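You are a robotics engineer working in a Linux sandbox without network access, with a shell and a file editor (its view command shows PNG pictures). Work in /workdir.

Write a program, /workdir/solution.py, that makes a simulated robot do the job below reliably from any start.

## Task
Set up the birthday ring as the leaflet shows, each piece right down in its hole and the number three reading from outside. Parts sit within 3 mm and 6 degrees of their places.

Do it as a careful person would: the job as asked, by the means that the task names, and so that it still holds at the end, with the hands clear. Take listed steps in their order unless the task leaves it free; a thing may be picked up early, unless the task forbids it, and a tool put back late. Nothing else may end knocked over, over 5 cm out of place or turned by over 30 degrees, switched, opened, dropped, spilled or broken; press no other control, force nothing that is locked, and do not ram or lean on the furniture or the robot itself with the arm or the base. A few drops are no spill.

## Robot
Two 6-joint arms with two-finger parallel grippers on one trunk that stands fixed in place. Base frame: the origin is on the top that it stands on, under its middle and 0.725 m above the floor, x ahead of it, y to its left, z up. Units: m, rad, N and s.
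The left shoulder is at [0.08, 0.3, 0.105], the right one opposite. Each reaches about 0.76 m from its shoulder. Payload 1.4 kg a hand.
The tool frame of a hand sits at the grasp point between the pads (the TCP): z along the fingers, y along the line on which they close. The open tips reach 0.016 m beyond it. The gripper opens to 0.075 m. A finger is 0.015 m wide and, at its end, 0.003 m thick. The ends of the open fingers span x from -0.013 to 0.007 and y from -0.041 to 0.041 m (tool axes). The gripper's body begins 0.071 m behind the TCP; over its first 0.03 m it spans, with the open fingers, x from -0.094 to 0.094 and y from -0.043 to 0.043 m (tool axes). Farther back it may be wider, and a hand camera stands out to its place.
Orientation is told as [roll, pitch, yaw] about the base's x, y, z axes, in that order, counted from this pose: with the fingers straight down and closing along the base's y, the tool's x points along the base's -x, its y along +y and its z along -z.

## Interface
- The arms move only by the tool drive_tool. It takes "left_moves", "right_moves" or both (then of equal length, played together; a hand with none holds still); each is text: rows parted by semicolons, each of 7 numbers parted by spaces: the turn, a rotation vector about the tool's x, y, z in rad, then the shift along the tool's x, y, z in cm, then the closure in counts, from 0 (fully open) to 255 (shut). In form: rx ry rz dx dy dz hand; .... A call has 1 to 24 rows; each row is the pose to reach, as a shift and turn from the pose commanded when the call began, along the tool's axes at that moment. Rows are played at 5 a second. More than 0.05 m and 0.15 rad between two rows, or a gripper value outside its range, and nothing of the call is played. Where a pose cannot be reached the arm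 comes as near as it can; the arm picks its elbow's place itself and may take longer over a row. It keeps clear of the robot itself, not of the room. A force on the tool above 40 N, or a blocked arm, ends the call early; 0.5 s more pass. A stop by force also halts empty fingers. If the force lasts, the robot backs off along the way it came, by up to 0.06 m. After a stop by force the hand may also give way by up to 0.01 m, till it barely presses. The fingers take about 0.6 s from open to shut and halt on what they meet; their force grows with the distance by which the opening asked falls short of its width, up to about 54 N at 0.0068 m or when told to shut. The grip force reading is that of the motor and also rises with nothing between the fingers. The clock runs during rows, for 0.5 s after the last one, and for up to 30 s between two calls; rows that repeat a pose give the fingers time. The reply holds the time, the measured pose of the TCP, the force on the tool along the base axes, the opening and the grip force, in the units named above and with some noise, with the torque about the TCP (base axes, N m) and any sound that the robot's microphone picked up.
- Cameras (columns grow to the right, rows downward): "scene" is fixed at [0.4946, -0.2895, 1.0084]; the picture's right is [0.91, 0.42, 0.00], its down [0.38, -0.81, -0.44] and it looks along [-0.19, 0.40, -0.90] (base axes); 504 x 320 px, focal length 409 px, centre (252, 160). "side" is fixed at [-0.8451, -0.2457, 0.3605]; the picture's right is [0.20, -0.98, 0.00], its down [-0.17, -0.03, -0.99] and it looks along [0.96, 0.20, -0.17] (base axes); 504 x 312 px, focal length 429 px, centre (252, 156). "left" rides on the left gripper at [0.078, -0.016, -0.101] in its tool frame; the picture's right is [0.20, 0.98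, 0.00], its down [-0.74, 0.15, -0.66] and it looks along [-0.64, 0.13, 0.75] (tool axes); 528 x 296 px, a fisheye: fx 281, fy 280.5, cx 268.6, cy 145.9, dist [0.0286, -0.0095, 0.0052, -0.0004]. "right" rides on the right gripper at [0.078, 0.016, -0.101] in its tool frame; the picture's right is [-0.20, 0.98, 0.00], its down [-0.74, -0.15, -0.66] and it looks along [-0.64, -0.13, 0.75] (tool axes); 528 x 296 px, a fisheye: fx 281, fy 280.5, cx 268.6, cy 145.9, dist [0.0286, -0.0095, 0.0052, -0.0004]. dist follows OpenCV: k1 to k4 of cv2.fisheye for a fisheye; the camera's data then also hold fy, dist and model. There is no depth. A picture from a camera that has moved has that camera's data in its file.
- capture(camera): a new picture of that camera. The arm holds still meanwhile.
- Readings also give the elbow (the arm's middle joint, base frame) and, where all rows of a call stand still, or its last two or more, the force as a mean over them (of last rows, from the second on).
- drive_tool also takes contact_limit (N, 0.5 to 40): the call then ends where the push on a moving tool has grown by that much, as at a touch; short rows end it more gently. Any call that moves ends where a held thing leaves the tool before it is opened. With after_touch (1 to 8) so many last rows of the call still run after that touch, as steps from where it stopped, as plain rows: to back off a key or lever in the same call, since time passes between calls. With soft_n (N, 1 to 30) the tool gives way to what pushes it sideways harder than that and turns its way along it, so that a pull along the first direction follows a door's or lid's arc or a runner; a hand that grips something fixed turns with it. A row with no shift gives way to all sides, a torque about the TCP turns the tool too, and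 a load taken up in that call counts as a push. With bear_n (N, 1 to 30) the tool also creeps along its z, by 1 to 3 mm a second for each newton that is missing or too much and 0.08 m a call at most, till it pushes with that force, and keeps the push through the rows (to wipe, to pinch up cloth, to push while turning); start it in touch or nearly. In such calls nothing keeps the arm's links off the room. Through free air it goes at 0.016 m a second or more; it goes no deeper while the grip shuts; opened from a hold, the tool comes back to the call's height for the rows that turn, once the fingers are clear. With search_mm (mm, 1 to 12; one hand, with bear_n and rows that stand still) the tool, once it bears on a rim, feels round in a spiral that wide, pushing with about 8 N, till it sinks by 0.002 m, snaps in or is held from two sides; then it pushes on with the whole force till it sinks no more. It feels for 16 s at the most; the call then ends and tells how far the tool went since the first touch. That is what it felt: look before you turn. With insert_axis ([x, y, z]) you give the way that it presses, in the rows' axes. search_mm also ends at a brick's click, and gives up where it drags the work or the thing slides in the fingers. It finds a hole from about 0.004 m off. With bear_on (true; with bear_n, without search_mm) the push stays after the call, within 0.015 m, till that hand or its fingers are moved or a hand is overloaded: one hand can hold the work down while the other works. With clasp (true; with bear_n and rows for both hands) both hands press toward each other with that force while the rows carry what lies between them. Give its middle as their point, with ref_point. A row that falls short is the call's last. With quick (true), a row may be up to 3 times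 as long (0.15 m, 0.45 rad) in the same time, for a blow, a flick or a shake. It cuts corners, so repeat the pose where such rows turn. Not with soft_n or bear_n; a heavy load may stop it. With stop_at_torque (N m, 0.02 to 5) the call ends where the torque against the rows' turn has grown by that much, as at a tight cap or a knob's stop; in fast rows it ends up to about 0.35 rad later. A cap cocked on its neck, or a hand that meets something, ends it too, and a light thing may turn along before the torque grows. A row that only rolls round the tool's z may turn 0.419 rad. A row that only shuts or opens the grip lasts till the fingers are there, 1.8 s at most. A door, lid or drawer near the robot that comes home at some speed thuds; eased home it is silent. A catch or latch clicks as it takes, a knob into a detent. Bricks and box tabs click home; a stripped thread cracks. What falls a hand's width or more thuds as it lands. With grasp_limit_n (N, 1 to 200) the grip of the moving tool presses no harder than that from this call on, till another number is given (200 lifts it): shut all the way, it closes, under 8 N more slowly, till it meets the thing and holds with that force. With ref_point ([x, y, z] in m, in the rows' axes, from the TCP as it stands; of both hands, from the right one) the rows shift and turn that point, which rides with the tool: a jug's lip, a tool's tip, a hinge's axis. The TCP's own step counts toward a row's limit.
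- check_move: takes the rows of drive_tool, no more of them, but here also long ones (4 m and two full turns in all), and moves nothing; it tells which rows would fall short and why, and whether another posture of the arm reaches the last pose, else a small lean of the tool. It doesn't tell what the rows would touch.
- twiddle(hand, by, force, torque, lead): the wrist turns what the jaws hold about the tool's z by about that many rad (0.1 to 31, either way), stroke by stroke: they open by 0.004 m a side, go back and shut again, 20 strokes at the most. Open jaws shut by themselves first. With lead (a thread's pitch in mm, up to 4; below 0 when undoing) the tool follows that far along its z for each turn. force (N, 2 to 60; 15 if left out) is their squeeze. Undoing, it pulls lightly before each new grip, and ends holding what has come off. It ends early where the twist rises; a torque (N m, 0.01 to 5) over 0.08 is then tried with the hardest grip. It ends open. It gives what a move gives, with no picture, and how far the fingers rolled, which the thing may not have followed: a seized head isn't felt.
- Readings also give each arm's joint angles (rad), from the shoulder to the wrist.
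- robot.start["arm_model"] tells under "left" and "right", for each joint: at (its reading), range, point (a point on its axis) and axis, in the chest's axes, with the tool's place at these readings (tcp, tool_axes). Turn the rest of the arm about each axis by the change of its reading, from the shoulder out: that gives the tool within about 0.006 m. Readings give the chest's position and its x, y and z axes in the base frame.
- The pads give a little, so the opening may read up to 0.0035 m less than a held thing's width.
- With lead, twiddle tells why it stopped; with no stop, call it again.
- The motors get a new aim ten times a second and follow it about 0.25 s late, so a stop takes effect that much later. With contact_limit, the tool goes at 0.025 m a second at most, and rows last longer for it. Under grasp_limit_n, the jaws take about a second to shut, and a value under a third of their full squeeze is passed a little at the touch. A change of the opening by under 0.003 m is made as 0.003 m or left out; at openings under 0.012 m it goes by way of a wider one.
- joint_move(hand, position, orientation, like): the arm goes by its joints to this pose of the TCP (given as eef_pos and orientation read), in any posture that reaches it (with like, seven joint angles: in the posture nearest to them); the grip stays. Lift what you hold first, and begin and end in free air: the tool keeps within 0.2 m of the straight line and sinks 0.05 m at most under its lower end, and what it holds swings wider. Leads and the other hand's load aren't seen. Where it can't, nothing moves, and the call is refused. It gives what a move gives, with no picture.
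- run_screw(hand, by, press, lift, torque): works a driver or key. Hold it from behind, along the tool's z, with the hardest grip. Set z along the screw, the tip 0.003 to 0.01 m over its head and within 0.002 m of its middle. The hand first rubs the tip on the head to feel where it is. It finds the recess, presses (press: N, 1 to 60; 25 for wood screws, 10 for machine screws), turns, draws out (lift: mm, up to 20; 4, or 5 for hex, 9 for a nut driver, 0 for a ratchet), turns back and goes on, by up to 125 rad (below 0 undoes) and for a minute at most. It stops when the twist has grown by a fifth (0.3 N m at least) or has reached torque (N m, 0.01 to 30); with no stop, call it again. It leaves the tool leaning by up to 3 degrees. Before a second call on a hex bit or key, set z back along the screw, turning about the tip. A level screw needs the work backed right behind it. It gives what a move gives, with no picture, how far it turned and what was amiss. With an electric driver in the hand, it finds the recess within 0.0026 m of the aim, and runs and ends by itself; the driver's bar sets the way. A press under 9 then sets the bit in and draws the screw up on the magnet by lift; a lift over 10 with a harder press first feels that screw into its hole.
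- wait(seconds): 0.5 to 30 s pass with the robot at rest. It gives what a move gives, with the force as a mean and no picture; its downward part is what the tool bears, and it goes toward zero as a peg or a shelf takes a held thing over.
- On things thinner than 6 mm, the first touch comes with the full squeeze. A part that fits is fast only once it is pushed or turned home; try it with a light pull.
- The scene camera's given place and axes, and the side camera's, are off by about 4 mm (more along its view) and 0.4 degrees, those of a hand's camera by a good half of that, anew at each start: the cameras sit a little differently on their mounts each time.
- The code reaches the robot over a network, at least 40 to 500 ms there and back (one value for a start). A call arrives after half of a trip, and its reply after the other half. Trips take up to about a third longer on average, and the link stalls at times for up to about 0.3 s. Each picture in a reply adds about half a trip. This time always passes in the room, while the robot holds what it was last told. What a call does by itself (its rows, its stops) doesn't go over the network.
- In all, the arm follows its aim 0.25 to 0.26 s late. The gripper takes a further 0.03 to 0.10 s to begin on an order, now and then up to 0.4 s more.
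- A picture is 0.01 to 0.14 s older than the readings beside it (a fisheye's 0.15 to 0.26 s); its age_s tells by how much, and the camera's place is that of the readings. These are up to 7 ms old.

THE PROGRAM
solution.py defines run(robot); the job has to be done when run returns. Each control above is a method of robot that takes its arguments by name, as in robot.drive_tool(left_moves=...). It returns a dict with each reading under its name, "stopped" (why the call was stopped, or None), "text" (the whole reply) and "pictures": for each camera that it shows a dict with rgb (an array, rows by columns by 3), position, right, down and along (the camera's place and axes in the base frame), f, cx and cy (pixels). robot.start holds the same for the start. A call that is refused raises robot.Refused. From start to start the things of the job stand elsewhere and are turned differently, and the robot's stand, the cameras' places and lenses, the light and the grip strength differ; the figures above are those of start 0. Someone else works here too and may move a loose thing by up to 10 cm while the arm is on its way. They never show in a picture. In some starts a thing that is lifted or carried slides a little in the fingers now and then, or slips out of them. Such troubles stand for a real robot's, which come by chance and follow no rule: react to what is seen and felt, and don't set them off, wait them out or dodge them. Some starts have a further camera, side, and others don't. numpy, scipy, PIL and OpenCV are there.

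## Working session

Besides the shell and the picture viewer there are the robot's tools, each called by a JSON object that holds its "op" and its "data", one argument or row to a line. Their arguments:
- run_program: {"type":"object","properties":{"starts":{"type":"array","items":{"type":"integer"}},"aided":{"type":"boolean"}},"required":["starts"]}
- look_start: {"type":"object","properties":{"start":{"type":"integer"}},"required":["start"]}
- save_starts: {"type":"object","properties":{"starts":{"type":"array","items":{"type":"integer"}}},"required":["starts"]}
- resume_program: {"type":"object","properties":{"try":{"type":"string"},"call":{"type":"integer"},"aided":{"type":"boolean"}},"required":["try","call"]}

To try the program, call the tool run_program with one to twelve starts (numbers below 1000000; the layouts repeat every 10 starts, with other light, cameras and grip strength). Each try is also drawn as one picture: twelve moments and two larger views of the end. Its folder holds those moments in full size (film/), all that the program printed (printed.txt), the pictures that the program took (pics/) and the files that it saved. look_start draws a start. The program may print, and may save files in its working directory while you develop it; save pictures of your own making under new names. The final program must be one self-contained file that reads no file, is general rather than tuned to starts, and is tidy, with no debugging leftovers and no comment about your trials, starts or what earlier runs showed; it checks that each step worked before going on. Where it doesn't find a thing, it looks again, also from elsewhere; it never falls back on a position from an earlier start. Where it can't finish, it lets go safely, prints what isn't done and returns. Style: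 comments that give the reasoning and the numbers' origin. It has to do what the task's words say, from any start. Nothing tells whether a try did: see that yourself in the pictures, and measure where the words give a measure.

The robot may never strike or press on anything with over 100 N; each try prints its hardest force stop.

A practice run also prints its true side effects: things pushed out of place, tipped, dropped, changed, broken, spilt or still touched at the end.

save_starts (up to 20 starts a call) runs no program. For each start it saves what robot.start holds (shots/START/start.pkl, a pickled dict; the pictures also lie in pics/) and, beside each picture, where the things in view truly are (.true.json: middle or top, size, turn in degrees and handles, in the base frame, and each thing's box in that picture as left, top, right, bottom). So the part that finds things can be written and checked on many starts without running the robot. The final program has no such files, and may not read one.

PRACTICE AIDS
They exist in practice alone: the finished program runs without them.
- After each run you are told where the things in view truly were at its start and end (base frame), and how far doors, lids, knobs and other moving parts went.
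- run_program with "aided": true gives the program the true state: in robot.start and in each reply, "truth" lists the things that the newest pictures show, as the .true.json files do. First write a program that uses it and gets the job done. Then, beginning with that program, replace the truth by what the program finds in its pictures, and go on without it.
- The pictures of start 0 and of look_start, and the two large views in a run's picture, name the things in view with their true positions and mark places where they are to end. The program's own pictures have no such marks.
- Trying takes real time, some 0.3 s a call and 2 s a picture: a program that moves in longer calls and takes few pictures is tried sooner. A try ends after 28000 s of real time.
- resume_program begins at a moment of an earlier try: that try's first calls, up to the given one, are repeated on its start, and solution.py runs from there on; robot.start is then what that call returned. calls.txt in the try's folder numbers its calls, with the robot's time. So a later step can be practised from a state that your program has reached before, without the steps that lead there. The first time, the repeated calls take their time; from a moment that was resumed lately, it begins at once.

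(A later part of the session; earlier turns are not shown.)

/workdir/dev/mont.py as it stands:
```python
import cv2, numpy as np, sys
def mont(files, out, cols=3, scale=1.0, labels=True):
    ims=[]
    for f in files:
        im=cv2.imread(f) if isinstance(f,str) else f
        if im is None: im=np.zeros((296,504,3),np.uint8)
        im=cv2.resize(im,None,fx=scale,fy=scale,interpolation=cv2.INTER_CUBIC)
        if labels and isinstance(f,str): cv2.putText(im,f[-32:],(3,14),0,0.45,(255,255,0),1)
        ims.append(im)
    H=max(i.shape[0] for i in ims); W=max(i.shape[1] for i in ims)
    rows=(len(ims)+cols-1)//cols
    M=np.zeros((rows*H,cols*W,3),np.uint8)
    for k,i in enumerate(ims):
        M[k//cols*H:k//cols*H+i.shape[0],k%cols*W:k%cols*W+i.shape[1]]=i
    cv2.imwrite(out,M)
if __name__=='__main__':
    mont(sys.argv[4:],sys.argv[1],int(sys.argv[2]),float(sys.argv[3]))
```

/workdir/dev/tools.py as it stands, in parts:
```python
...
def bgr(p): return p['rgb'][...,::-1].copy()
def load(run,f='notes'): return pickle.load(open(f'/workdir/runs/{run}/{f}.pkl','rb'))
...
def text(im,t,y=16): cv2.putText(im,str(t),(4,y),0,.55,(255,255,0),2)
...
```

```bash
cd /workdir && cat src/20_ring.py src/25_shapes.py src/27_fit.py src/30_hand.py
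```

```text
# ---------------------------------------------------------------- the ring
# Measured from close pictures (m). The ring's frame lies on the table under its middle,
# with hole 0 on its x axis and the numbers running anticlockwise.

RING_OUTER, RING_INNER, RING_TOP, RING_BEVEL = 0.112, 0.058, 0.019, 0.003
HOLE_CIRCLE, HOLE_RADIUS = 0.085, 0.0085


def hole_frame(number):
    """A hole's mouth in the ring's frame; its x points out of the ring."""
    angle = number * np.pi / 3
    return upright(HOLE_CIRCLE * heading(angle) + RING_TOP * UP, angle)


def circle(count):
    angle = np.arange(count) * 2 * np.pi / count
    return np.c_[np.cos(angle), np.sin(angle), np.zeros(count)]


def ring_outline(eye, holes):
    """Edge points of the top face as seen from eye, their normals out of the wood, and
    which of them belong to holes."""
    outer, inner, small = circle(180), circle(120), circle(24)
    rim = RING_OUTER * outer + RING_TOP * UP
    # The 45 degree bevel shows its lower edge, unless the view over it is flatter than that.
    steep = np.sum((rim - eye) * outer, axis=1) < eye[2] - RING_TOP
    rim -= RING_BEVEL * np.where(steep[:, None], UP, outer)
    points = [rim, RING_INNER * inner + RING_TOP * UP]
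    points += [hole_frame(n)[:3, 3] + HOLE_RADIUS * small for n in holes]
    normals = np.vstack([outer, -inner] + [-small] * len(holes))
    return np.vstack(points), normals, np.arange(len(normals)) >= len(outer) + len(inner)


def image_normals(view, pose, points, normals):
    """Pixels of points on level edges, and the edges' normals in the picture."""
    pixels = view.pixel(apply(pose, points))
    along = unit(view.pixel(apply(pose, points + 1e-4 * np.cross(normals, UP))) - pixels)
    across = np.c_[-along[:, 1], along[:, 0]]
    outward = view.pixel(apply(pose, points + 1e-4 * normals)) - pixels
    return pixels, across * np.sign(np.sum(outward * across, axis=1))[:, None]


def fit_ring(view, guess, holes, free, reaches=(8, 5, 3, 2, 2)):
    """The ring's pose in the camera's axes, its information, and the share of the outline
    in view that lies on edges."""
    pose = guess
    for reach in reaches:
        points, normals, in_hole = ring_outline(inv(pose)[:3, 3], holes)
        pixels, across = image_normals(view, pose, points, normals)
        seen = view.shows(pixels, free)
        if seen.sum() < 40:
            return guess, np.zeros((6, 6)), 0.0
        points, pixels, across, in_hole = points[seen], pixels[seen], across[seen], in_hole[seen]
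        steps, colours = profiles(view, pixels, across, reach)
        change = (colours[:, 4:] - colours[:, :-4]) / (colours.mean(axis=1, keepdims=True) + 0.05)
        # Holes are darker than the wood. The rims may be as bright as the table, but are redder.
        darker, redder = -change.mean(axis=2), change[..., 2] - change[..., 0]
        offset, strength = peak(steps[2:-2], np.where(in_hole[:, None], darker, np.hypot(darker, 2 * redder)))
        edges = pixels + offset[:, None] * across
        found = (strength > 0.12) & view.shows(edges, free)
        pose, information, miss = fit_to_edges(
            view, pose, points[found], edges[found], across[found],
            guess, spread(*[0.02] * 3, *[0.06] * 3), max(0.3, reach / 5))
    return pose, information, np.sum(np.abs(miss) < 0.8) / len(points)


# ---------------------------------------------------------------- the pieces
# Shapes measured from close pictures (mm). A piece's frame has its origin in the middle of its
# foot and z along its axis. Each is a union of convex parts.

def turned(*profile):
    """A convex part from (radius, height) pairs."""
    return np.vstack([radius * circle(40) + height * UP for radius, height in profile]) / 1000


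def bent_rod(middle, bend, first, last, radius):
    """Convex stretches of a round rod bent in the x-z plane, between two angles (degrees)."""
    section, rims = circle(20) * radius, []
    for angle in deg(np.linspace(first, last, 11)):
        outward = np.array([np.cos(angle), 0, np.sin(angle)])
        rims.append([middle[0], 0, middle[1]] + (bend + section[:, :1]) * outward + section[:, 1:2] * [0, 1, 0])
    return [np.vstack(pair) / 1000 for pair in zip(rims, rims[1:])]


class Shape:
    """coloured: the parts in the piece's own colour; plain: the others; mouth: the rim of a dark
    opening; floor: the height below which it is hidden in a hole."""

    def __init__(self, coloured, plain=(), mouth=None, floor=-1.0):
        self.parts = list(coloured) + list(plain)
        self.coloured = len(coloured)
        self.mouth, self.floor = mouth, floor
        core = np.vstack([part.mean(axis=0) + share * (part - part.mean(axis=0))
                          for part in coloured for share in (0.85, 0.7, 0.35)])
        core = core[core[:, 2] > floor]
        self.core = core[np.linspace(0, len(core) - 1, 47).astype(int)]
        self.height = max(part[:, 2].max() for part in self.parts)
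        self.radius = max(np.hypot(*part[:, :2].T).max() for part in self.parts)

    def sunk(self, depth):
        return Shape(self.parts[:self.coloured], self.parts[self.coloured:], self.mouth, depth)

    def mask(self, view, pose, grow=0, coloured_only=False):
        parts = self.parts[:self.coloured] if coloured_only else self.parts
        return hull_mask(view, [view.pixel(apply(pose, part)) for part in parts], grow)

    def outline(self, view, pose, spacing=1.5):
        """Points of the silhouette (piece's axes), their pixels, outward normals in the picture
        and the part of each; -1 marks the rim of the dark mouth."""
        parts = list(self.parts)
        if self.mouth is not None and inv(pose)[2, 3] > self.height + 0.03:
            parts.append(self.mouth)
        hulls, found = [], []
        for index, part in enumerate(parts):
            local = apply(pose, part)
            flat = (local[:, :2] / np.maximum(local[:, 2:], 0.01) * view.focal[0]).astype(np.float32)
            loop = cv2.convexHull(flat, returnPoints=False).ravel()
            loop = np.r_[loop, loop[0]]
            sides = np.diff(flat[loop], axis=0)
            run = np.r_[0, np.cumsum(np.linalg.norm(sides, axis=1))]
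            at = np.arange(0.3, run[-1], spacing)
            side = np.searchsorted(run, at) - 1
            share = ((at - run[side]) / (run[side + 1] - run[side]))[:, None]
            first, second = part[loop[side]], part[loop[side + 1]]
            found.append((first + share * (second - first), unit(second - first),
                          flat[loop[side]] + share * sides[side], np.full(len(at), index)))
            outward = unit(np.c_[sides[:, 1], -sides[:, 0]])
            hulls.append((outward, np.sum(outward * flat[loop[:-1]], axis=1)))
        points, along, flat, owner = (np.concatenate(x) for x in zip(*found))
        keep = points[:, 2] > self.floor
        for index, (outward, limit) in enumerate(hulls[:len(self.parts)]):
            keep &= (owner == index) | (owner == len(self.parts)) | ((flat @ outward.T - limit).max(axis=1) > 0.02)
        points, along, owner = points[keep], along[keep], owner[keep]
        pixels = view.pixel(apply(pose, points))
        along = unit(view.pixel(apply(pose, points + 1e-4 * along)) - pixels)
        return points, pixels, np.c_[along[:, 1], -along[:, 0]], np.where(owner == len(self.parts), -1, owner)


PEG = turned((8.2, 0), (8.2, 18))
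HOLDER = Shape([turned((8.2, 0), (8.2, 15.7)), turned((16.1, 15.7), (16.1, 17.6)), turned((8.55, 17.6), (8.55, 28.6))],
               mouth=turned((6.35, 28.6)))
CANDLE = Shape([turned((6.2, 0), (6.2, 84.4), (2.4, 92))])
TREE = Shape([turned((17.9, 17.6), (17.9, 27), (10.5, 34.7)), turned((14.4, 34.7), (14.4, 43.9), (6.7, 51.7)),
              turned((10.45, 51.7), (10.45, 60.8), (2.6, 68.6))], [PEG])
TOADSTOOL = Shape([turned((17.9, 42), (17.9, 50.2), (14.5, 57.1), (7.9, 61.8), (1, 63.1))],
                  [PEG, turned((9.2, 18.4), (7.5, 42))])
# The three reads the right way from its -y side.
THREE = Shape(bent_rod((0, 33.6), 13, -160, 100, 5.1) + bent_rod((0, 57.7), 11.1, -100, 157, 5.1), [PEG])


def tint_maps(rgb):
    """How much each pixel looks like each of the pieces' colours, from 0 to 1. The offsets lie
    just above what the pale wood reaches; yellow stands for brass too."""
    smooth = cv2.GaussianBlur(rgb.astype(np.float32), (0, 0), 0.6)
    top = smooth.max(axis=2)
    r, g, b = np.moveaxis(smooth, 2, 0) / (top + 12)
    maps = {"red": (r - np.maximum(g, b) - 0.3) / 0.3,
            "green": (g - np.maximum(r, b)) / 0.2,
            "blue": np.minimum(b - r, 3 * (g - r) + 0.1) / 0.4,
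            "purple": (np.minimum(r, b) - g) / 0.2,
            "yellow": (np.minimum(r, g) - b - 0.25) / 0.35,
            "dark": (150 - top) / 80}
    return {name: value.clip(0, 1) for name, value in maps.items()}


def colour_cover(view, shape, colour, poses, free):
    """For each of many poses (camera axes), how much of the shape lies on its colour.
    What the hand hides counts as neither good nor bad."""
    pixels = view.pixel(shape.core @ poses[:, :3, :3].transpose(0, 2, 1) + poses[:, None, :3, 3])
    tint = np.pad(np.where(free, view.tints[colour], np.float32(0.25))[1:-1, 1:-1], 1)
    return sample(tint, pixels).mean(axis=1)


def grid(pose, *ranges):
    """Poses round a given one, shifted along the first two or three axes of the frame it is in."""
    steps = np.stack(np.meshgrid(*ranges), axis=-1).reshape(-1, len(ranges))
    poses = np.repeat(pose[None], len(steps), axis=0)
    poses[:, :len(ranges), 3] += steps
    return poses


def span(reach, step):
    count = int(round(reach / step))
    return step * np.arange(-count, count + 1)


def edge_strength(colours, tint, part, shape, lag):
    """How sharply the colour changes along lines that cross an outline outward, and how much
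    that looks like the shape's own edge: there its colour ends. A mouth is dark inside."""
    change = (colours[:, lag:] - colours[:, :-lag]) / (colours[:, lag:] + colours[:, :-lag] + 0.1) * 2
    strength = np.where(part[:, None] < 0, change.mean(axis=2), np.sqrt(np.mean(change ** 2, axis=2)))
    fading = (tint[:, :-lag] - tint[:, lag:]) * (part[:, None] < shape.coloured)
    return strength, strength.clip(0, 0.7) * (0.25 + np.where(part[:, None] < 0, 0.5, fading).clip(-0.2))


def slide_outline(view, shape, colour, pose, free, reach):
    """Outline points, and where they lie after the shift in the picture that suits best."""
    points, pixels, normals, part = shape.outline(view, pose, spacing=2.5)
    shifts = np.stack(np.meshgrid(span(reach, 1), span(reach, 1)), axis=-1).reshape(-1, 2)
    moved = pixels[:, None] + shifts
    sides = np.concatenate([moved - 1.3 * normals[:, None], moved + 1.3 * normals[:, None]], axis=1)
    _, rank = edge_strength(sample(view.light, sides), sample(view.tints[colour], sides), part, shape, len(shifts))
    score = np.where(view.shows(moved, free), rank, 0.1).mean(axis=0)
    return points, moved[:, np.argmax(score * (1 - 0.2 * np.sum(shifts ** 2, axis=1) / reach ** 2))], normals


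def shape_edges(view, shape, colour, pose, free, reach):
    """Outline points in view, the edges found across them, their normals and whether each
    edge is clear."""
    points, pixels, normals, part = shape.outline(view, pose)
    seen = view.shows(pixels, free)
    if seen.sum() < 8:
        return points[:0], pixels[:0], normals[:0], seen[:0]
    points, pixels, normals, part = points[seen], pixels[seen], normals[seen], part[seen]
    steps, colours = profiles(view, pixels, normals, reach)
    tint = sample(view.tints[colour], pixels[:, None] + steps[None, :, None] * normals[:, None])
    _, rank = edge_strength(colours, tint, part, shape, 4)
    # The place of an edge is that of the steepest change in light itself.
    change = (colours[:, 4:] - colours[:, :-4]) / (colours.mean(axis=1, keepdims=True) + 0.05)
    strength = np.where(part[:, None] < 0, change.mean(axis=2), np.sqrt(np.mean(change ** 2, axis=2)))
    offset, height = peak(steps[2:-2], strength, rank / (1 + (steps[2:-2] / reach) ** 2))
    edges = pixels + offset[:, None] * normals
    return points, edges, normals, (height > 0.12) & view.shows(edges, free)


def fit_shape(view, shape, colour, guess, stiffness, free, start=None, reaches=(4, 2.5, 2, 1.5), slide=10):
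    """A shape's pose in the camera's axes, its information, and the share of the outline in
    view that lies on edges."""
    pose = guess if start is None else start
    if slide:
        pose = fit_to_edges(view, pose, *slide_outline(view, shape, colour, pose, free, slide), guess, stiffness, 4)[0]
    for reach in reaches:
        points, edges, normals, found = shape_edges(view, shape, colour, pose, free, reach)
        if found.sum() < 8:
            return guess, np.zeros((6, 6)), 0.0
        pose, information, miss = fit_to_edges(view, pose, points[found], edges[found], normals[found],
                                               guess, stiffness, max(0.35, reach / 4))
    return pose, information, np.sum(np.abs(miss) < 0.8) / len(points)


# ---------------------------------------------------------------- the hand's own shape

# Sections of a finger, measured from the hand cameras' pictures (mm, tool axes): z, front and
# back x, and inner and outer face from half the opening.
FINGER = [(16, -7.3, 5, 0.3, 3.3), (-11, -31, 5, 1, 8), (-58.5, -76, 5, 5.2, 28)]


def fingers(opening):
    parts = []
    for side in (1, -1):
        sections = [np.array([[x, side * (500 * opening + y), z] for x in (front, back) for y in (inner, outer)])
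                    for z, front, back, inner, outer in FINGER]
        parts += [np.vstack(pair) / 1000 for pair in zip(sections, sections[1:])]
    return Shape(parts)


def rail_mask(view, mount):
    """What the fingers' rail hides along the picture's lower edge."""
    rail = np.array([[x, y, z] for x in (-0.09, 0.0) for y in span(0.075, 0.015) for z in (-0.056, -0.1)])
    return hull_mask(view, [view.pixel(apply(inv(mount), rail))])


def hand_mask(view, mount, opening):
    return fingers(opening).mask(view, inv(mount), grow=3) | rail_mask(view, mount)
```

```bash
cd /workdir && cat src/40_arm.py dev/devlog.py dev/truthcal.py dev/tools.py
```

```text
# ---------------------------------------------------------------- an arm

JOINTS = [0, 1, 3, 4, 5, 6]          # the third entry of the seven is a dummy
FULL_OPENING = 0.075
ROWS_PER_CALL = 24


class Chain:
    """Kinematics from robot.start["arm_model"]."""

    def __init__(self, model, chest):
        self.home = np.array(model["at"])[JOINTS]
        self.low, self.high = np.array(model["range"])[JOINTS].T
        self.points = np.array(model["point"])[JOINTS] + chest
        self.axes = unit(np.array(model["axis"])[JOINTS])
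        self.tool = frame(np.array(model["tcp"]) + chest,
                          Rotation.from_matrix(np.array(model["tool_axes"]).T).as_matrix())

    def forward(self, angles):
        """The tool's pose, and a point on each joint with its axis."""
        moved, points, axes = np.eye(4), [], []
        for point, axis, turn in zip(self.points, self.axes, angles - self.home):
            points.append(apply(moved, point))
            axes.append(moved[:3, :3] @ axis)
            turned = rot(axis * turn)
            moved = moved @ frame(point - turned @ point, turned)
        return moved @ self.tool, np.array(points), np.array(axes)

    def solve(self, goal, angles=None, margin=0.0):
        """Joint angles for a tool pose, that far from their limits, or None."""
        if angles is None:
            angles = self.home.copy()
            turn = bearing(goal[:3, 3] - self.points[0]) - bearing(self.points[5] - self.points[0])
            angles[0] += self.axes[0, 2] * wrap(turn)
        for _ in range(30):
            pose, points, axes = self.forward(angles)
            error = np.r_[goal[:3, 3] - pose[:3, 3],
                          0.3 * cv2.Rodrigues(goal[:3, :3] @ pose[:3, :3].T)[0].ravel()]
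            if np.linalg.norm(error) < 2e-5:
                return angles
            slope = np.vstack([np.cross(axes, pose[:3, 3] - points).T, 0.3 * axes.T])
            step = np.linalg.solve(slope.T @ slope + 2e-5 * np.eye(6), slope.T @ error)
            step *= min(1.0, 0.5 / np.abs(step).max())
            angles = np.clip(angles + step, self.low + margin, self.high - margin)
        return None


class Arm:
    """Moves a hand by true poses. The readings are off by the joints' zeros and their sag; these
    are learnt from every sight of the ring, which lies level on the table."""

    # Expected sizes: six joint zeros (rad), sag of shoulder, elbow and wrist (rad per m of
    # overhang), and a shift (m) and turn (rad) of the hand for what these leave over.
    ERROR_SIZES = np.r_[deg([0.5, 1, 1, 2, 2, 2.5]), [0.03] * 3, [0.002] * 3, [deg(0.3)] * 3]

    def __init__(self, robot, side):
        self.robot, self.side = robot, side
        self.reply = robot.start
        self.chain = Chain(robot.start["arm_model"][side], np.array(robot.start["chest position"]))
        self.base = self.chain.points[0] * [1, 1, 0]
        self.command = self.read_pose()
        self.closure = 0
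        self.errors = np.zeros(len(self.ERROR_SIZES))
        self.sights = []
        self.read_mount = self.mount = inv(self.command) @ View(robot.start["pictures"][side]).pose

    def reading(self, name):
        return np.array(self.reply[f"{self.side}_{name}"])

    def read_pose(self):
        axes = Rotation.from_euler("xyz", self.reading("orientation")).as_matrix() @ FINGERS_DOWN
        return frame(self.reading("eef_pos"), axes)

    def angles(self):
        return self.reading("joint angles")[JOINTS]

    def opening(self):
        return float(self.reading("gripper_width"))

    def correction(self, angles, errors=None):
        """From the tool's pose as read to its true pose, in the tool's axes."""
        errors = self.errors if errors is None else errors
        pose, points, axes = self.chain.forward(angles)
        overhang = np.cross(points[5] - points[1:4], -UP) @ axes[1]
        true_angles = angles + errors[:6] + np.r_[0, errors[6:9] * overhang, 0, 0]
        return inv(pose) @ self.chain.forward(true_angles)[0] @ nudge(errors[9:])

    def find_mount(self, view):
        """The camera's true pose in the tool's axes, from where it sees the fingers."""
        tool, _, share = fit_shape(view, fingers(self.opening()), "dark", inv(self.read_mount),
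                                   spread(*[0.002] * 3, *[deg(0.3)] * 3), ~rail_mask(view, self.read_mount))
        if share > 0.6:
            self.mount = inv(tool)
        return share > 0.6

    def pose(self):
        return self.read_pose() @ self.correction(self.angles())

    def as_read(self, pose):
        """What the readings will show when the tool truly has this pose."""
        angles = self.chain.solve(pose, self.angles())
        return pose @ inv(self.correction(self.angles() if angles is None else angles))

    def learn(self, view, ring_in_camera, information, placing):
        """Add a sight of the ring and fit the errors anew. Sights with the same placing number
        saw the ring in the same place. Gives the ring's pose."""
        # Play in the gears, which the motors don't see, is about 0.8 mm and 0.2 degrees.
        noise = np.linalg.inv(information + spread(*[0.1] * 6)) + np.diag(np.r_[[8e-4] * 3, [deg(0.2)] * 3] ** 2)
        weight = np.linalg.cholesky(np.linalg.inv(noise)).T
        self.sights.append((view.read_tool, view.angles, ring_in_camera, weight, placing))
        del self.sights[3:-21]          # the first ones are the most varied; the last ones fit best

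        def seen(sight, errors):
            return sight[0] @ self.correction(sight[1], errors) @ self.mount @ sight[2]

        count = len(self.errors)
        places = {}
        for sight in self.sights:
            ring = seen(sight, self.errors)
            places[sight[4]] = np.r_[ring[:2, 3], bearing(ring[:, 0])]
        order = list(places)

        def misses(values):
            parts = [values[:count] / self.ERROR_SIZES]
            for sight in self.sights:
                x, y, yaw = values[count + 3 * order.index(sight[4]):][:3]
                parts.append(sight[3] @ gap(upright([x, y, 0], yaw), seen(sight, values[:count])))
            return np.concatenate(parts)

        values = np.concatenate([self.errors] + list(places.values()))
        miss = misses(values)
        slope = np.array([misses(values + 1e-5 * e) - miss for e in np.eye(len(values))]).T / 1e-5
        for _ in range(3):
            values = values - np.linalg.lstsq(slope, miss, rcond=None)[0]
            miss = misses(values)
        self.errors = values[:count]
        view.pose = view.read_tool @ self.correction(view.angles) @ self.mount
        x, y, yaw = values[count + 3 * order.index(placing):][:3]
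        return upright([x, y, 0], yaw)

    def look(self):
        view = View(self.robot.capture(camera=self.side)["pictures"][self.side])
        view.read_tool, view.angles = view.pose @ inv(self.read_mount), self.angles()
        view.pose = view.read_tool @ self.correction(view.angles) @ self.mount
        view.free = ~hand_mask(view, self.mount, self.opening())
        return view

    def play(self, commands, closure=None, **options):
        """Send poses (as read) to the drive. Gives the reason if it was stopped."""
        self.closure = self.closure if closure is None else closure
        for first in range(0, len(commands), ROWS_PER_CALL):
            part = commands[first:first + ROWS_PER_CALL]
            steps = [gap(self.command, pose) for pose in part]
            rows = "; ".join("%.5f %.5f %.5f %.4f %.4f %.4f %d" % (*s[3:], *100 * s[:3], self.closure)
                             for s in steps)
            self.reply = self.robot.drive_tool(**{self.side + "_moves": rows}, **options)
            self.command = part[-1]
            if self.reply["stopped"]:
                self.command = self.read_pose()
                return self.reply["stopped"]
        return None

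    def line(self, start, end, speed):
        """Rows along a straight line, at a share of the greatest speed allowed."""
        step = gap(start, end)
        rows = max(np.linalg.norm(step[:3]) / 0.048, np.linalg.norm(step[3:]) / 0.14) / speed
        rows = max(1, int(np.ceil(rows)))
        return [start @ nudge(step * k / rows) for k in range(1, rows + 1)]

    def move(self, *poses, speed=0.8, rest=1, closure=None, **options):
        commands = [self.command]
        for pose in poses:
            commands += self.line(commands[-1], self.as_read(pose), speed)
        return self.play(commands[1:] + commands[-1:] * rest, closure, **options)

    def follow(self, *poses, speed=0.2, rest=1, **options):
        """Go on from where the tool truly is, keeping the lead that friction needs."""
        lead, fix = inv(self.read_pose()) @ self.command, inv(self.correction(self.angles()))
        commands = [self.command]
        for pose in poses:
            commands += self.line(commands[-1], pose @ fix @ lead, speed)
        return self.play(commands[1:] + commands[-1:] * rest, **options)

    def settle(self, goal, within=0.0006, tries=5):
        """Friction leaves the tool millimetres off its command: aim off till the readings fit."""
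        wanted = self.as_read(goal)
        for _ in range(tries):
            error = gap(self.read_pose(), wanted)
            if np.linalg.norm(error[:3]) < within and np.linalg.norm(error[3:]) < deg(0.8):
                break
            self.play(self.line(self.command, self.command @ nudge(error * [0.8, 0.8, 0.8, 0.5, 0.5, 0.5]), 0.5)[-1:] * 2)

    def grip(self, opening, **options):
        closure = int(round(255 * (1 - opening / FULL_OPENING)))
        return self.play([self.command] * 3, closure, **options)

# ---- development only
import pickle, os, time
class Spy:
    def __init__(s,robot):
        s.r=robot; s.start=robot.start; s.Refused=robot.Refused; s.log=[('start',{},robot.start)]; s.truth=robot.start.get('truth')
    def __getattr__(s,name):
        f=getattr(s.r,name)
        def call(**kw):
            rep=f(**kw); s.log.append((name,kw,rep))
            if rep.get('truth'): s.truth=rep['truth']
            return rep
        return call
    def save(s): pickle.dump(s.log,open('log.pkl','wb'))
    def things(s,n): return [t for t in s.truth if n in t['name']]

def true_ring(S):
    t=[t for t in S.truth if t['name']=='birthday ring'][0]
    return upright([*t['centre'][:2],0],deg(t['yaw']-90))
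def coarse_ring(view,ring):
    c=ring[:3,3]+RING_TOP*UP; yaw=bearing(ring[:,0])
    g=np.arange(-.15,.15,.001); X,Y=np.meshgrid(g,g); uv=view.project(np.dstack([X+c[0],Y+c[1],0*X+c[2]]))
    im=np.log(sample(view.light.mean(2),uv)+.003)/2.2; ok=view.shows(uv)
    bh=cv2.GaussianBlur(np.minimum(cv2.morphologyEx(im,cv2.MORPH_BLACKHAT,np.ones((21,21))),1)*ok,(0,0),3); best=(-1,)
    for dy in deg(np.arange(-8,8.1,2)):
        S=0
        for i in range(6):
            a=yaw+dy+i*np.pi/3; u,v=int(round(150+85*np.cos(a))),int(round(150+85*np.sin(a))); S=S+bh[v-30:v+31,u-30:u+31]
        j=np.unravel_index(np.argmax(S),S.shape)
        if S[j]>best[0]: best=(S[j],dy,np.array([j[1]-30,j[0]-30,0])*.001)
    return upright(ring[:3,3]+best[2],yaw+best[1])
def calibrate(S,A):
    for dy,tilt,z,ahead in [(0,15,.15,.1),(-60,5,.13,.06),(45,8,.14,.07),(0,0,.08,.04)]:
        c=true_ring(S)[:3,3]; yaw=bearing(c-A.base)+deg(dy)
        A.move(hand_pose(c-ahead*heading(yaw)+z*UP,yaw,deg(tilt)),rest=2); v=A.look()
        if not A.sights: print('mount',A.find_mount(v),gap(A.read_mount,A.mount)*1e3); v.pose=v.read_tool@A.mount
        g=coarse_ring(v,true_ring(S)); pose,info,share=fit_ring(v,inv(v.pose)@g,range(6),v.free)
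        ring=A.learn(v,pose,info,tuple(true_ring(S)[:2,3]))
    return ring@inv(true_ring(S))
import pickle, cv2, numpy as np, sys, glob
sys.path.insert(0,'/workdir/dev')
from mont import mont
for _f in sorted(glob.glob('/workdir/src/*.py')): exec(compile(open(_f).read(),_f,'exec'))
np.set_printoptions(precision=2,suppress=True,linewidth=170)
def bgr(p): return p['rgb'][...,::-1].copy()
def load(run,f='notes'): return pickle.load(open(f'/workdir/runs/{run}/{f}.pkl','rb'))
def big(view,k=3): return cv2.resize(view.rgb[...,::-1],None,fx=k,fy=k,interpolation=cv2.INTER_CUBIC)
def dots(im,uv,k=3,col=(255,255,0),r=0):
    for u in np.asarray(uv).reshape(-1,2):
        if np.all(np.abs(u)<3000): cv2.circle(im,tuple(np.round((u+.5)*k-.5).astype(int).tolist()),r,col,-1)
def text(im,t,y=16): cv2.putText(im,str(t),(4,y),0,.55,(255,255,0),2)
def plot(series,title='',W=330,H=260,xl=None,yl=None,lines=False):
    im=np.full((H,W,3),255,np.uint8); X=np.concatenate([s[0] for s in series]); Y=np.concatenate([s[1] for s in series])
    xl=xl or (X.min(),X.max()+1e-9); yl=yl or (Y.min(),Y.max()+1e-9)
    P=lambda x,y:(int(30+(x-xl[0])/(xl[1]-xl[0])*(W-36)),int(H-18-(y-yl[0])/(yl[1]-yl[0])*(H-38)))
    def ticks(a,b):
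        st=10**np.floor(np.log10((b-a)/2)); st*= 5 if (b-a)/st>12 else 2 if (b-a)/st>6 else 1; return np.arange(np.ceil(a/st),b/st)*st
    for t in ticks(*xl): cv2.line(im,P(t,yl[0]),P(t,yl[1]),(120,)*3 if t==0 else (220,)*3); cv2.putText(im,f'{t:g}',(P(t,0)[0]-6,H-4),0,.35,0)
    for t in ticks(*yl): cv2.line(im,P(xl[0],t),P(xl[1],t),(120,)*3 if t==0 else (220,)*3); cv2.putText(im,f'{t:g}',(0,P(0,t)[1]+3),0,.35,0)
    for s,c in zip(series,[(200,0,0),(0,0,220),(0,150,0),(200,0,200),(0,160,200),(0,0,0)]):
        for k,(x,y) in enumerate(zip(*s)):
            cv2.circle(im,P(x,y),2,c,-1)
            if lines and k: cv2.line(im,P(x,y),P(s[0][k-1],s[1][k-1]),c)
    cv2.putText(im,title,(34,13),0,.45,0); return im
```

```bash
cd /workdir && cat dev/e6.py; cat dev/e7.py
```

```text
def run(robot):
    np.set_printoptions(precision=1,suppress=True,linewidth=190)
    S=Spy(robot); A=Arm(S,'left'); notes=[]; rng=np.random.default_rng(1)
    key=tuple(S.things('birthday ring')[0]['centre'][:2]) if S.things('birthday ring')[0]['name']=='birthday ring' else None
    which=EXPERIMENT(true_ring(S)[:2,3])
    try:
        A.move(hand_pose(A.pose()[:3,3]+[-.03,0,.03],0,.3))
        W=calibrate(S,A)
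        def look(tag):
            v=A.look(); notes.append((tag,v.lens,inv(W)@v.pose,A.mount,A.opening(),S.truth)); return v
        def high(z=.15):
            here=A.pose(); A.move(hand_pose(np.r_[here[:2,3],z],bearing(-here[:,0]),max(.25,np.arccos(-here[2,2]))))
        def pick(name,sh,col,fl,tip,opening,dy,tilt):
            def th(): return min(S.things(name),key=lambda t:(np.linalg.norm(np.array(t['centre'])-true_ring(S)[:3,3])<.11,np.linalg.norm(t['centre']-A.base)))
            S.capture(camera='scene')
            t=th(); c=apply(W,np.r_[t['centre'][:2],.005]); yaw=bearing(c-A.base)+deg(dy)
            if name=='three': yaw=deg(t['yaw'])+bearing(W[:,0])
            P=upright(c,yaw); hand=hand_pose([0,0,0],0,deg(tilt)); hand[:3,3]=tip*UP-apply(hand,np.array([0,0,.016]))+[.005*np.tan(deg(tilt))+(.002 if name!='three' else 0),0,0]
            high(.13); A.move(shifted(P@hand,.05*UP-.025*heading(yaw)),rest=2,closure=int(255*(1-opening/.075)))
            for k,h in enumerate((.02,0,0)):
                v=look(name+' see'); shs=sh.sunk(fl)
                G=inv(v.pose)@grid(P,span(.015,.001),span(.015,.001)); cv=colour_cover(v,shs,col,G,v.free); L=G[np.argmax(cv)] if k==0 else inv(v.pose)@P
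                L,_,share=fit_shape(v,shs,col,L,spread(.005,.005,.004,deg(1),deg(1),deg(10)),v.free); P1=v.pose@L
                if name!='three': P1=P1@upright([0,0,0],yaw-bearing(P1[:,0]))
                P=upright(P1[:3,3],bearing(P1[:,0])); print(' see',round(share,2),P[:3,3]*1e3,'hand off',gap(P@hand,A.pose())*1e3)
                if k==2: break
                if h: A.move(shifted(P@hand,(h+.012)*UP),speed=.3)
                A.follow(shifted(P@hand,(h+.004)*UP),speed=.12); A.follow(shifted(P@hand,h*UP),speed=.1)
            held=inv(A.pose())@P1; A.grip(0); held[1,3]-=apply(held,tip*UP)[1]
            p0=A.pose(); A.follow(shifted(p0,.008*UP),speed=.1); print(' lift',(A.pose()-p0)[:3,3]*1e3); A.follow(shifted(p0,.016*UP),speed=.1); print(' lift',(A.pose()-p0)[:3,3]*1e3); A.follow(shifted(p0,.04*UP),speed=.2)
            v=look(name+' lifted'); stiff=about(tip*UP,spread(.0015,.0007,.0015,deg(2),deg(3),deg(2)))
            L,_,share=fit_shape(v,sh,col,inv(A.mount)@held,stiff,v.free); print(' held',A.opening(),round(share,2),gap(held,A.mount@L)*1e3)
            return A.mount@L,stiff
        def insert(name,sh,col,held0,stiff,hole,trials,cup=False):
            held=held0; high(.13); ring=W@true_ring(S); H=hole_frame(hole); holder=H@frame([0,0,-.014])
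            yaw=bearing((ring@H)[:3,3]-A.base) if name!='three' else bearing(ring[:,0])+np.pi/2
            def measure(tag,show=True):
                nonlocal held,ring,holder
                v=look(name+' '+tag)
                L,_,s1=fit_shape(v,sh,col,inv(A.mount)@held0,stiff,v.free,inv(A.mount)@held); held=A.mount@L
                free=v.free&~sh.mask(v,L,2); g=inv(v.pose)@ring
                R,info,s2=fit_ring(v,g,[h for h in range(6) if not(cup and h==hole)],free&~(HOLDER.mask(v,g@holder,4) if cup else np.zeros_like(free)))
                i0=spread(.003,.003,.0015,deg(.4),deg(.4),deg(2)); R=g@nudge(np.linalg.solve(info+i0,info@gap(g,R))); ring=v.pose@R; s3=0
                if cup and tag=='over':
                    Hh,_,s3=fit_shape(v,HOLDER.sunk(.016),'yellow',R@holder,spread(.0005,.0005,.0005,deg(1.5),deg(1.5),.01),free,slide=0); holder=inv(R)@Hh; print('  holder',gap(H,holder)*1e3,s3)
                d=gap(mouth(),A.pose()@held)
                print(f'  {tag:6} foot',d[:3]*1e3,'lean',np.degrees(d[3:]),'inhand',gap(held0,held)[:3]*1e3,np.degrees(gap(held0,held)[3:]),'sh %.2f %.2f'%(s1,s2),'F',A.reading('ft_force'),'lead',(A.command-A.read_pose())[:3,3]*1e3); return d
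            def mouth():
                m=ring@(holder@frame([0,0,.0286]) if cup else H); return m@upright([0,0,0],wrap(yaw-bearing(m[:,0])))
            r=.0062 if cup else .0082
            def at(x,y,z,le): return mouth()@frame([x,y,z],rot([0,-le,0]))@inv(held)
            def felt(tag): d=gap(mouth(),A.pose()@held); print(f'  ({tag:6}',d[:3]*1e3,np.degrees(d[3:]),')'); return d
            A.move(at(0,0,.07,0),at(0,0,.03,0),rest=2); S.capture(camera='scene'); ring=W@true_ring(S); A.move(at(0,0,.025,0))
            for le,e,s,press,slide,wig in trials:
                print(name,'TRIAL lean',le,'e',e,'s',s,'press',press,'slide',slide,'wig',wig); le=deg(le); e,s,press,slide,wig=np.array([e,s,press,slide,wig])/1e3
                A.move(at(e,s,.026,le),speed=.5); A.move(at(e,s,.016,le),speed=.15,rest=2); measure('over')
                A.follow(at(e,s,.009,le),speed=.1); felt('9'); A.follow(at(e,s,.004,le),speed=.06); measure('hover')
                A.follow(at(e,s,.0015,le),speed=.06); felt('1.5'); A.follow(at(e,s,-press,le),speed=.04); felt('press')
                c0=A.command; m=mouth(); n=12
                A.play([shifted(c0,m[:3,:3]@[-slide*k/n,wig*np.sin(k*np.pi/2),-.003*k/n]) for k in list(range(1,n+1))+[n]]); felt('slid'); d=measure('slid')
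                if d[2]<-.0015:
                    c0=A.command; p=A.pose()@held; goal=mouth()@frame([0,0,0]); turn=rotvec(goal[:3,:3]@p[:3,:3].T); piv=p[:3,3]+c0[:3,3]-A.pose()[:3,3]
                    back=(A.pose()-A.command)[:3,3]*[.5,.5,0]*0
                    A.play([frame(piv-.004*UP*k/6+m[:3,0]*.002*k/6,rot(turn*k/6))@frame(-piv)@c0 for k in (1,2,3,4,5,6,6)]); felt('upright')
                    c0=A.command; A.play([shifted(c0,m[:3,:3]@[wig*np.cos(k*np.pi/2)*(k<8),wig*np.sin(k*np.pi/2),-.007*k/8]) for k in (1,2,3,4,5,6,7,8,8)]); d=measure('home')
                print('  RESULT',name,d[2]*1e3,'ring',gap(W@true_ring(S),ring)[:3]*1e3,true_ring(S)[:2,3])
                if trials[-1][0]!=99 and (le,e)==(None,None): pass
                if KEEP and d[2]<-.011 and name=='holder' and which=='candle':
                    A.grip(A.opening()+.016); A.move(shifted(A.pose(),.05*UP),speed=.3); return
                p0=A.pose(); A.play([A.read_pose()]*2); A.follow(shifted(p0,.008*UP),speed=.1); A.follow(shifted(p0,.016*UP),speed=.1); A.follow(shifted(p0,.03*UP),speed=.2)
        T=[(8,2,0,3,4,1.5),(8,2,1,3,4,1.5),(8,2,-1,3,4,1.5),(8,2,0,3,4,0),(8,1,0,2,2,1),(5,1.5,0,3,3,1.5),(12,2,1,3,4,1.5),(8,2,0,2,6,2.5)]
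        if which in('holder','candle'):
            h,st=pick('holder',HOLDER,'yellow',-1,.0215,.05,15,15); insert('holder',HOLDER,'yellow',h,st,3 if which=='holder' else 5,T)
        if which=='candle':
            h,st=pick('red b',CANDLE,'red',.015,.028,.04,0,15); insert('red b',CANDLE,'red',h,st,5,T,True)
        if which=='fir':
            h,st=pick('fir',TREE,'green',.0135,.033,.055,-30,10); insert('fir',TREE,'green',h,st,2,T)
        if which=='toad':
            h,st=pick('toad',TOADSTOOL,'red',.0135,.038,.055,-30,10); insert('toad',TOADSTOOL,'red',h,st,4,T)
    finally:
        S.save(); pickle.dump(notes,open('notes.pkl','wb'))
KEEP=True
def EXPERIMENT(p):
    k=np.argmin([np.linalg.norm(p-q) for q in RINGS]); return ['holder','candle','fir','toad'][k]
RINGS=np.array([[0.308, 0.127], [0.257, 0.083], [0.287, 0.081], [0.347, 0.14]])

def run(robot):
    np.set_printoptions(precision=1,suppress=True,linewidth=190)
    S=Spy(robot); A=Arm(S,'left'); rng=np.random.default_rng(0); foot=np.array([0,0,.04]); res={}
    def pos(): return apply(A.read_pose(),foot)
    def turned_by(dq):
        q=A.angles(); return A.chain.forward(q+dq)[0]@inv(A.chain.forward(q)[0])
    def J():
        pose,pts,ax=A.chain.forward(A.angles()); return np.cross(ax,apply(pose,foot)-pts).T
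    for trial in range(24):
        mode=trial%3; r=rng.uniform(.25,.42); b=rng.uniform(-.8,-.3)
        P=hand_pose(A.base+r*heading(b)+.09*UP,b,deg(rng.uniform(15,25))); M=rot(b*UP); goal=apply(P,foot)
        A.move(shifted(P,.05*UP)); A.move(shifted(P,.012*UP),speed=.2); A.follow(shifted(P,.001*UP),speed=.1); hist=[]
        for k in range(25):
            e=goal-pos(); el=e@M*1e3; hist.append(el[:2].round(1).tolist())
            if abs(el[0])<.35 and abs(el[1])<.25: break
            step=M@(np.clip(el*[.6,.6,.2],-.8,.8)*1e-3)
            if mode==0: A.play([shifted(A.command,step)])
            else:
                js=[0,2] if mode==1 else [0,3]; dq=np.zeros(6); dq[js]=np.linalg.solve(J()[:2][:,js],step[:2]); A.play([turned_by(dq)@A.command])
        p0=pos(); how=(trial//3)%2; c0=A.command; d=J()[:,1]; d=d/-d[2]
        if how: A.play([turned_by(np.eye(6)[1]*.006*k/3/-J()[2,1])@c0 for k in (1,2,3)])
        else: A.play([shifted(c0,-.006*k/3*UP) for k in (1,2,3)]); d=-UP
        mv=pos()-p0; dev=(mv-d*-mv[2])@M*1e3
        print('mode',mode,'calls',len(hist)-1,'z',el[2].round(1),'j2only',how,'moved',mv@M*1e3,'dev',dev[:2],'path',d@M*10,hist[:12])
```

View /workdir/start0/pics/000_scene.png

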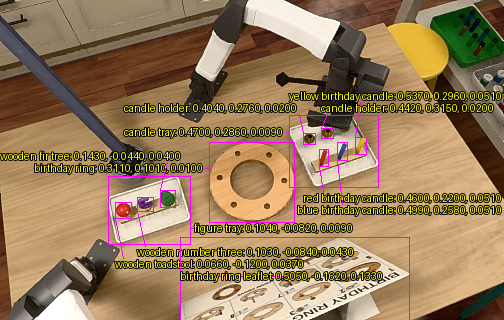

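```bash
cd /workdir && ls shots/0 shots/0/pics && cat shots/0/pics/*scene*.true.json | head -c 3500; ls runs runs/008_start1 ; cat dev/mont.py
```

```text
shots/0:
pics
start.pkl

shots/0/pics:
000_left.json
000_left.png
000_left.true.json
000_right.json
000_right.png
000_right.true.json
000_scene.json
000_scene.png
000_scene.true.json
000_side.json
000_side.png
000_side.true.json
{"time_s": 0.0, "things": [{"name": "birthday ring", "centre": [0.311, 0.101, 0.01], "size": [0.224, 0.223, 0.019], "yaw": -128.0, "tilt": 0, "foot_top_z": [0.0, 0.019], "box": [209, 142, 294, 222]}, {"name": "candle holder", "centre": [0.48, 0.353, 0.02], "size": [0.032, 0.032, 0.029], "yaw": -45.0, "tilt": 0, "foot_top_z": [0.005, 0.034]}, {"name": "red birthday candle", "centre": [0.46, 0.22, 0.051], "size": [0.012, 0.012, 0.092], "yaw": -45.0, "tilt": 0, "foot_top_z": [0.005, 0.097], "box": [319, 149, 328, 166]}, {"name": "candle holder", "centre": [0.442, 0.315, 0.02], "size": [0.032, 0.032, 0.029], "yaw": -45.0, "tilt": 0, "foot_top_z": [0.005, 0.034], "box": [321, 128, 333, 138]}, {"name": "yellow birthday candle", "centre": [0.537, 0.296, 0.051], "size": [0.012, 0.012, 0.092], "yaw": -45.0, "tilt": 0, "foot_top_z": [0.005, 0.097], "box": [355, 137, 366, 154]}, {"name": "candle holder", "centre": [0.404, 0.276, 0.02], "size": [0.032, 0.032, 0.029], "yaw": -45.0, "tilt": 0, "foot_top_z": [0.005, 0.034], "box": [303, 133, 315, 144]}, {"name": "blue birthday candle", "centre": [0.499, 0.258, 0.051], "size": [0.012, 0.012, 0.092], "yaw": -45.0, "tilt": 0, "foot_top_z": [0.005, 0.097], "box": [337, 142, 347, 160]}, {"name": "wooden number three", "centre": [0.103, -0.084, 0.043], "size": [0.036, 0.016, 0.076], "yaw": -136.0, "tilt": 0, "foot_top_z": [0.005, 0.081], "box": [137, 197, 153, 211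]}, {"name": "wooden fir tree", "centre": [0.143, -0.044, 0.04], "size": [0.036, 0.036, 0.069], "yaw": -136.0, "tilt": 0, "foot_top_z": [0.005, 0.074], "box": [160, 190, 175, 207]}, {"name": "wooden toadstool", "centre": [0.066, -0.12, 0.037], "size": [0.036, 0.036, 0.063], "yaw": -136.0, "tilt": 0, "foot_top_z": [0.005, 0.068], "box": [115, 202, 131, 218]}, {"name": "candle tray", "centre": [0.47, 0.286, 0.009], "size": [0.19, 0.19, 0.017], "yaw": -135.0, "tilt": 0, "foot_top_z": [0.0, 0.017], "box": [289, 115, 378, 187]}, {"name": "birthday ring leaflet", "centre": [0.505, -0.162, 0.133], "size": [0.42, 0.193, 0.265], "yaw": -133.0, "tilt": 0, "foot_top_z": [0.0, 0.265], "box": [180, 237, 409, 320]}, {"name": "figure tray", "centre": [0.104, -0.082, 0.009], "size": [0.19, 0.13, 0.017], "yaw": -136.0, "tilt": 0, "foot_top_z": [0.0, 0.017], "box": [108, 176, 190, 244]}]}runs:
002_start1
003_start0
004_start1
004_start2
004_start4
005_start1
006_start1
007_start1
008_start1
008_start2
008_start3
008_start5
009_start1
009_start2
010_start1
010_start2

runs/008_start1:
calls.txt
film
film.png
log.pkl
notes.pkl
pics
printed.txt
solution.py
import cv2, numpy as np, sys
def mont(files, out, cols=3, scale=1.0, labels=True):
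    ims=[]
    for f in files:
        im=cv2.imread(f) if isinstance(f,str) else f
        if im is None: im=np.zeros((296,504,3),np.uint8)
        im=cv2.resize(im,None,fx=scale,fy=scale,interpolation=cv2.INTER_CUBIC)
        if labels and isinstance(f,str): cv2.putText(im,f[-32:],(3,14),0,0.45,(255,255,0),1)
        ims.append(im)
    H=max(i.shape[0] for i in ims); W=max(i.shape[1] for i in ims)
    rows=(len(ims)+cols-1)//cols
    M=np.zeros((rows*H,cols*W,3),np.uint8)
    for k,i in enumerate(ims):
        M[k//cols*H:k//cols*H+i.shape[0],k%cols*W:k%cols*W+i.shape[1]]=i
    cv2.imwrite(out,M)
if __name__=='__main__':
    mont(sys.argv[4:],sys.argv[1],int(sys.argv[2]),float(sys.argv[3]))
```

```bash
cd /workdir && cat > /tmp/m.py <<'E'
exec(open('dev/tools.py').read())
ss=[0,1,2,3,4,5,6,7,8,10,11,12,13,14,15,16,17,19]
ims=[]
for s in ss:
    st=pickle.load(open(f'shots/{s}/start.pkl','rb')); im=bgr(st['pictures']['scene']); text(im,s); ims.append(im)
    print(s,list(st['pictures']),np.array(st['pictures']['scene']['position']),round(st['pictures']['scene']['f']),im.shape,np.array(st['left_eef_pos']),np.array(st['right_eef_pos']))
mont(ims[:9],'v/a.png',3); mont(ims[9:],'v/b.png',3)
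E
python3 /tmp/m.py
```

```text
0 ['scene', 'right', 'left', 'side'] [ 0.49 -0.29  1.01] 409 (320, 504, 3) [0.4  0.3  0.13] [ 0.38 -0.41  0.13]
1 ['scene', 'right', 'left', 'side'] [0.69 0.24 1.42] 440 (320, 504, 3) [0.4  0.3  0.13] [ 0.38 -0.41  0.13]
2 ['scene', 'right', 'left', 'side'] [ 0.26 -0.15  1.  ] 332 (320, 504, 3) [0.4  0.3  0.13] [ 0.31 -0.3   0.13]
3 ['scene', 'right', 'left', 'side'] [ 0.25 -0.18  0.98] 279 (320, 504, 3) [0.4  0.3  0.13] [ 0.31 -0.3   0.13]
4 ['scene', 'right', 'left', 'side'] [0.36 0.17 1.01] 430 (320, 504, 3) [0.4  0.3  0.13] [ 0.4  -0.3   0.13]
5 ['scene', 'right', 'left', 'side'] [-0.21  0.05  1.4 ] 440 (320, 504, 3) [0.17 0.53 0.13] [ 0.38 -0.41  0.13]
6 ['scene', 'right', 'left', 'side'] [ 0.2  -0.23  0.97] 330 (320, 504, 3) [0.4  0.3  0.12] [ 0.31 -0.3   0.13]
7 ['scene', 'right', 'left', 'side'] [ 0.28 -0.04  1.15] 269 (320, 504, 3) [0.17 0.53 0.13] [ 0.38 -0.41  0.13]
8 ['scene', 'right', 'left', 'side'] [ 0.59 -0.15  1.39] 440 (320, 504, 3) [0.4  0.3  0.13] [ 0.38 -0.41  0.13]
10 ['scene', 'right', 'left', 'side'] [ 0.22 -0.26  1.02] 353 (320, 504, 3) [0.4  0.3  0.13] [ 0.38 -0.41  0.13]
11 ['scene', 'right', 'left', 'side'] [0.6  0.28 1.43] 440 (320, 504, 3) [0.4  0.3  0.13] [ 0.38 -0.41  0.13]
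12 ['scene', 'right', 'left', 'side'] [ 0.26 -0.15  1.  ] 333 (320, 504, 3) [0.4  0.3  0.13] [ 0.31 -0.3   0.13]
13 ['scene', 'right', 'left', 'side'] [ 0.57 -0.16  1.32] 440 (320, 504, 3) [0.4  0.3  0.13] [ 0.31 -0.3   0.13]
14 ['scene', 'right', 'left', 'side'] [ 0.55 -0.34  1.36] 440 (320, 504, 3) [0.4  0.3  0.13] [ 0.4  -0.3   0.13]
15 ['scene', 'right', 'left', 'side'] [0.19 0.37 1.12] 389 (320, 504, 3) [0.17 0.53 0.13] [ 0.38 -0.41  0.13]
16 ['scene', 'right', 'left', 'side'] [ 0.4  -0.01  1.02] 380 (320, 504, 3) [0.4  0.3  0.12] [ 0.31 -0.3   0.13]
17 ['scene', 'right', 'left', 'side'] [0.16 0.31 1.13] 440 (320, 504, 3) [0.17 0.53 0.13] [ 0.38 -0.41  0.13]
19 ['scene', 'right', 'left', 'side'] [ 0.52 -0.2   1.42] 440 (320, 504, 3) [0.4  0.3  0.13] [ 0.38 -0.41  0.13]
```

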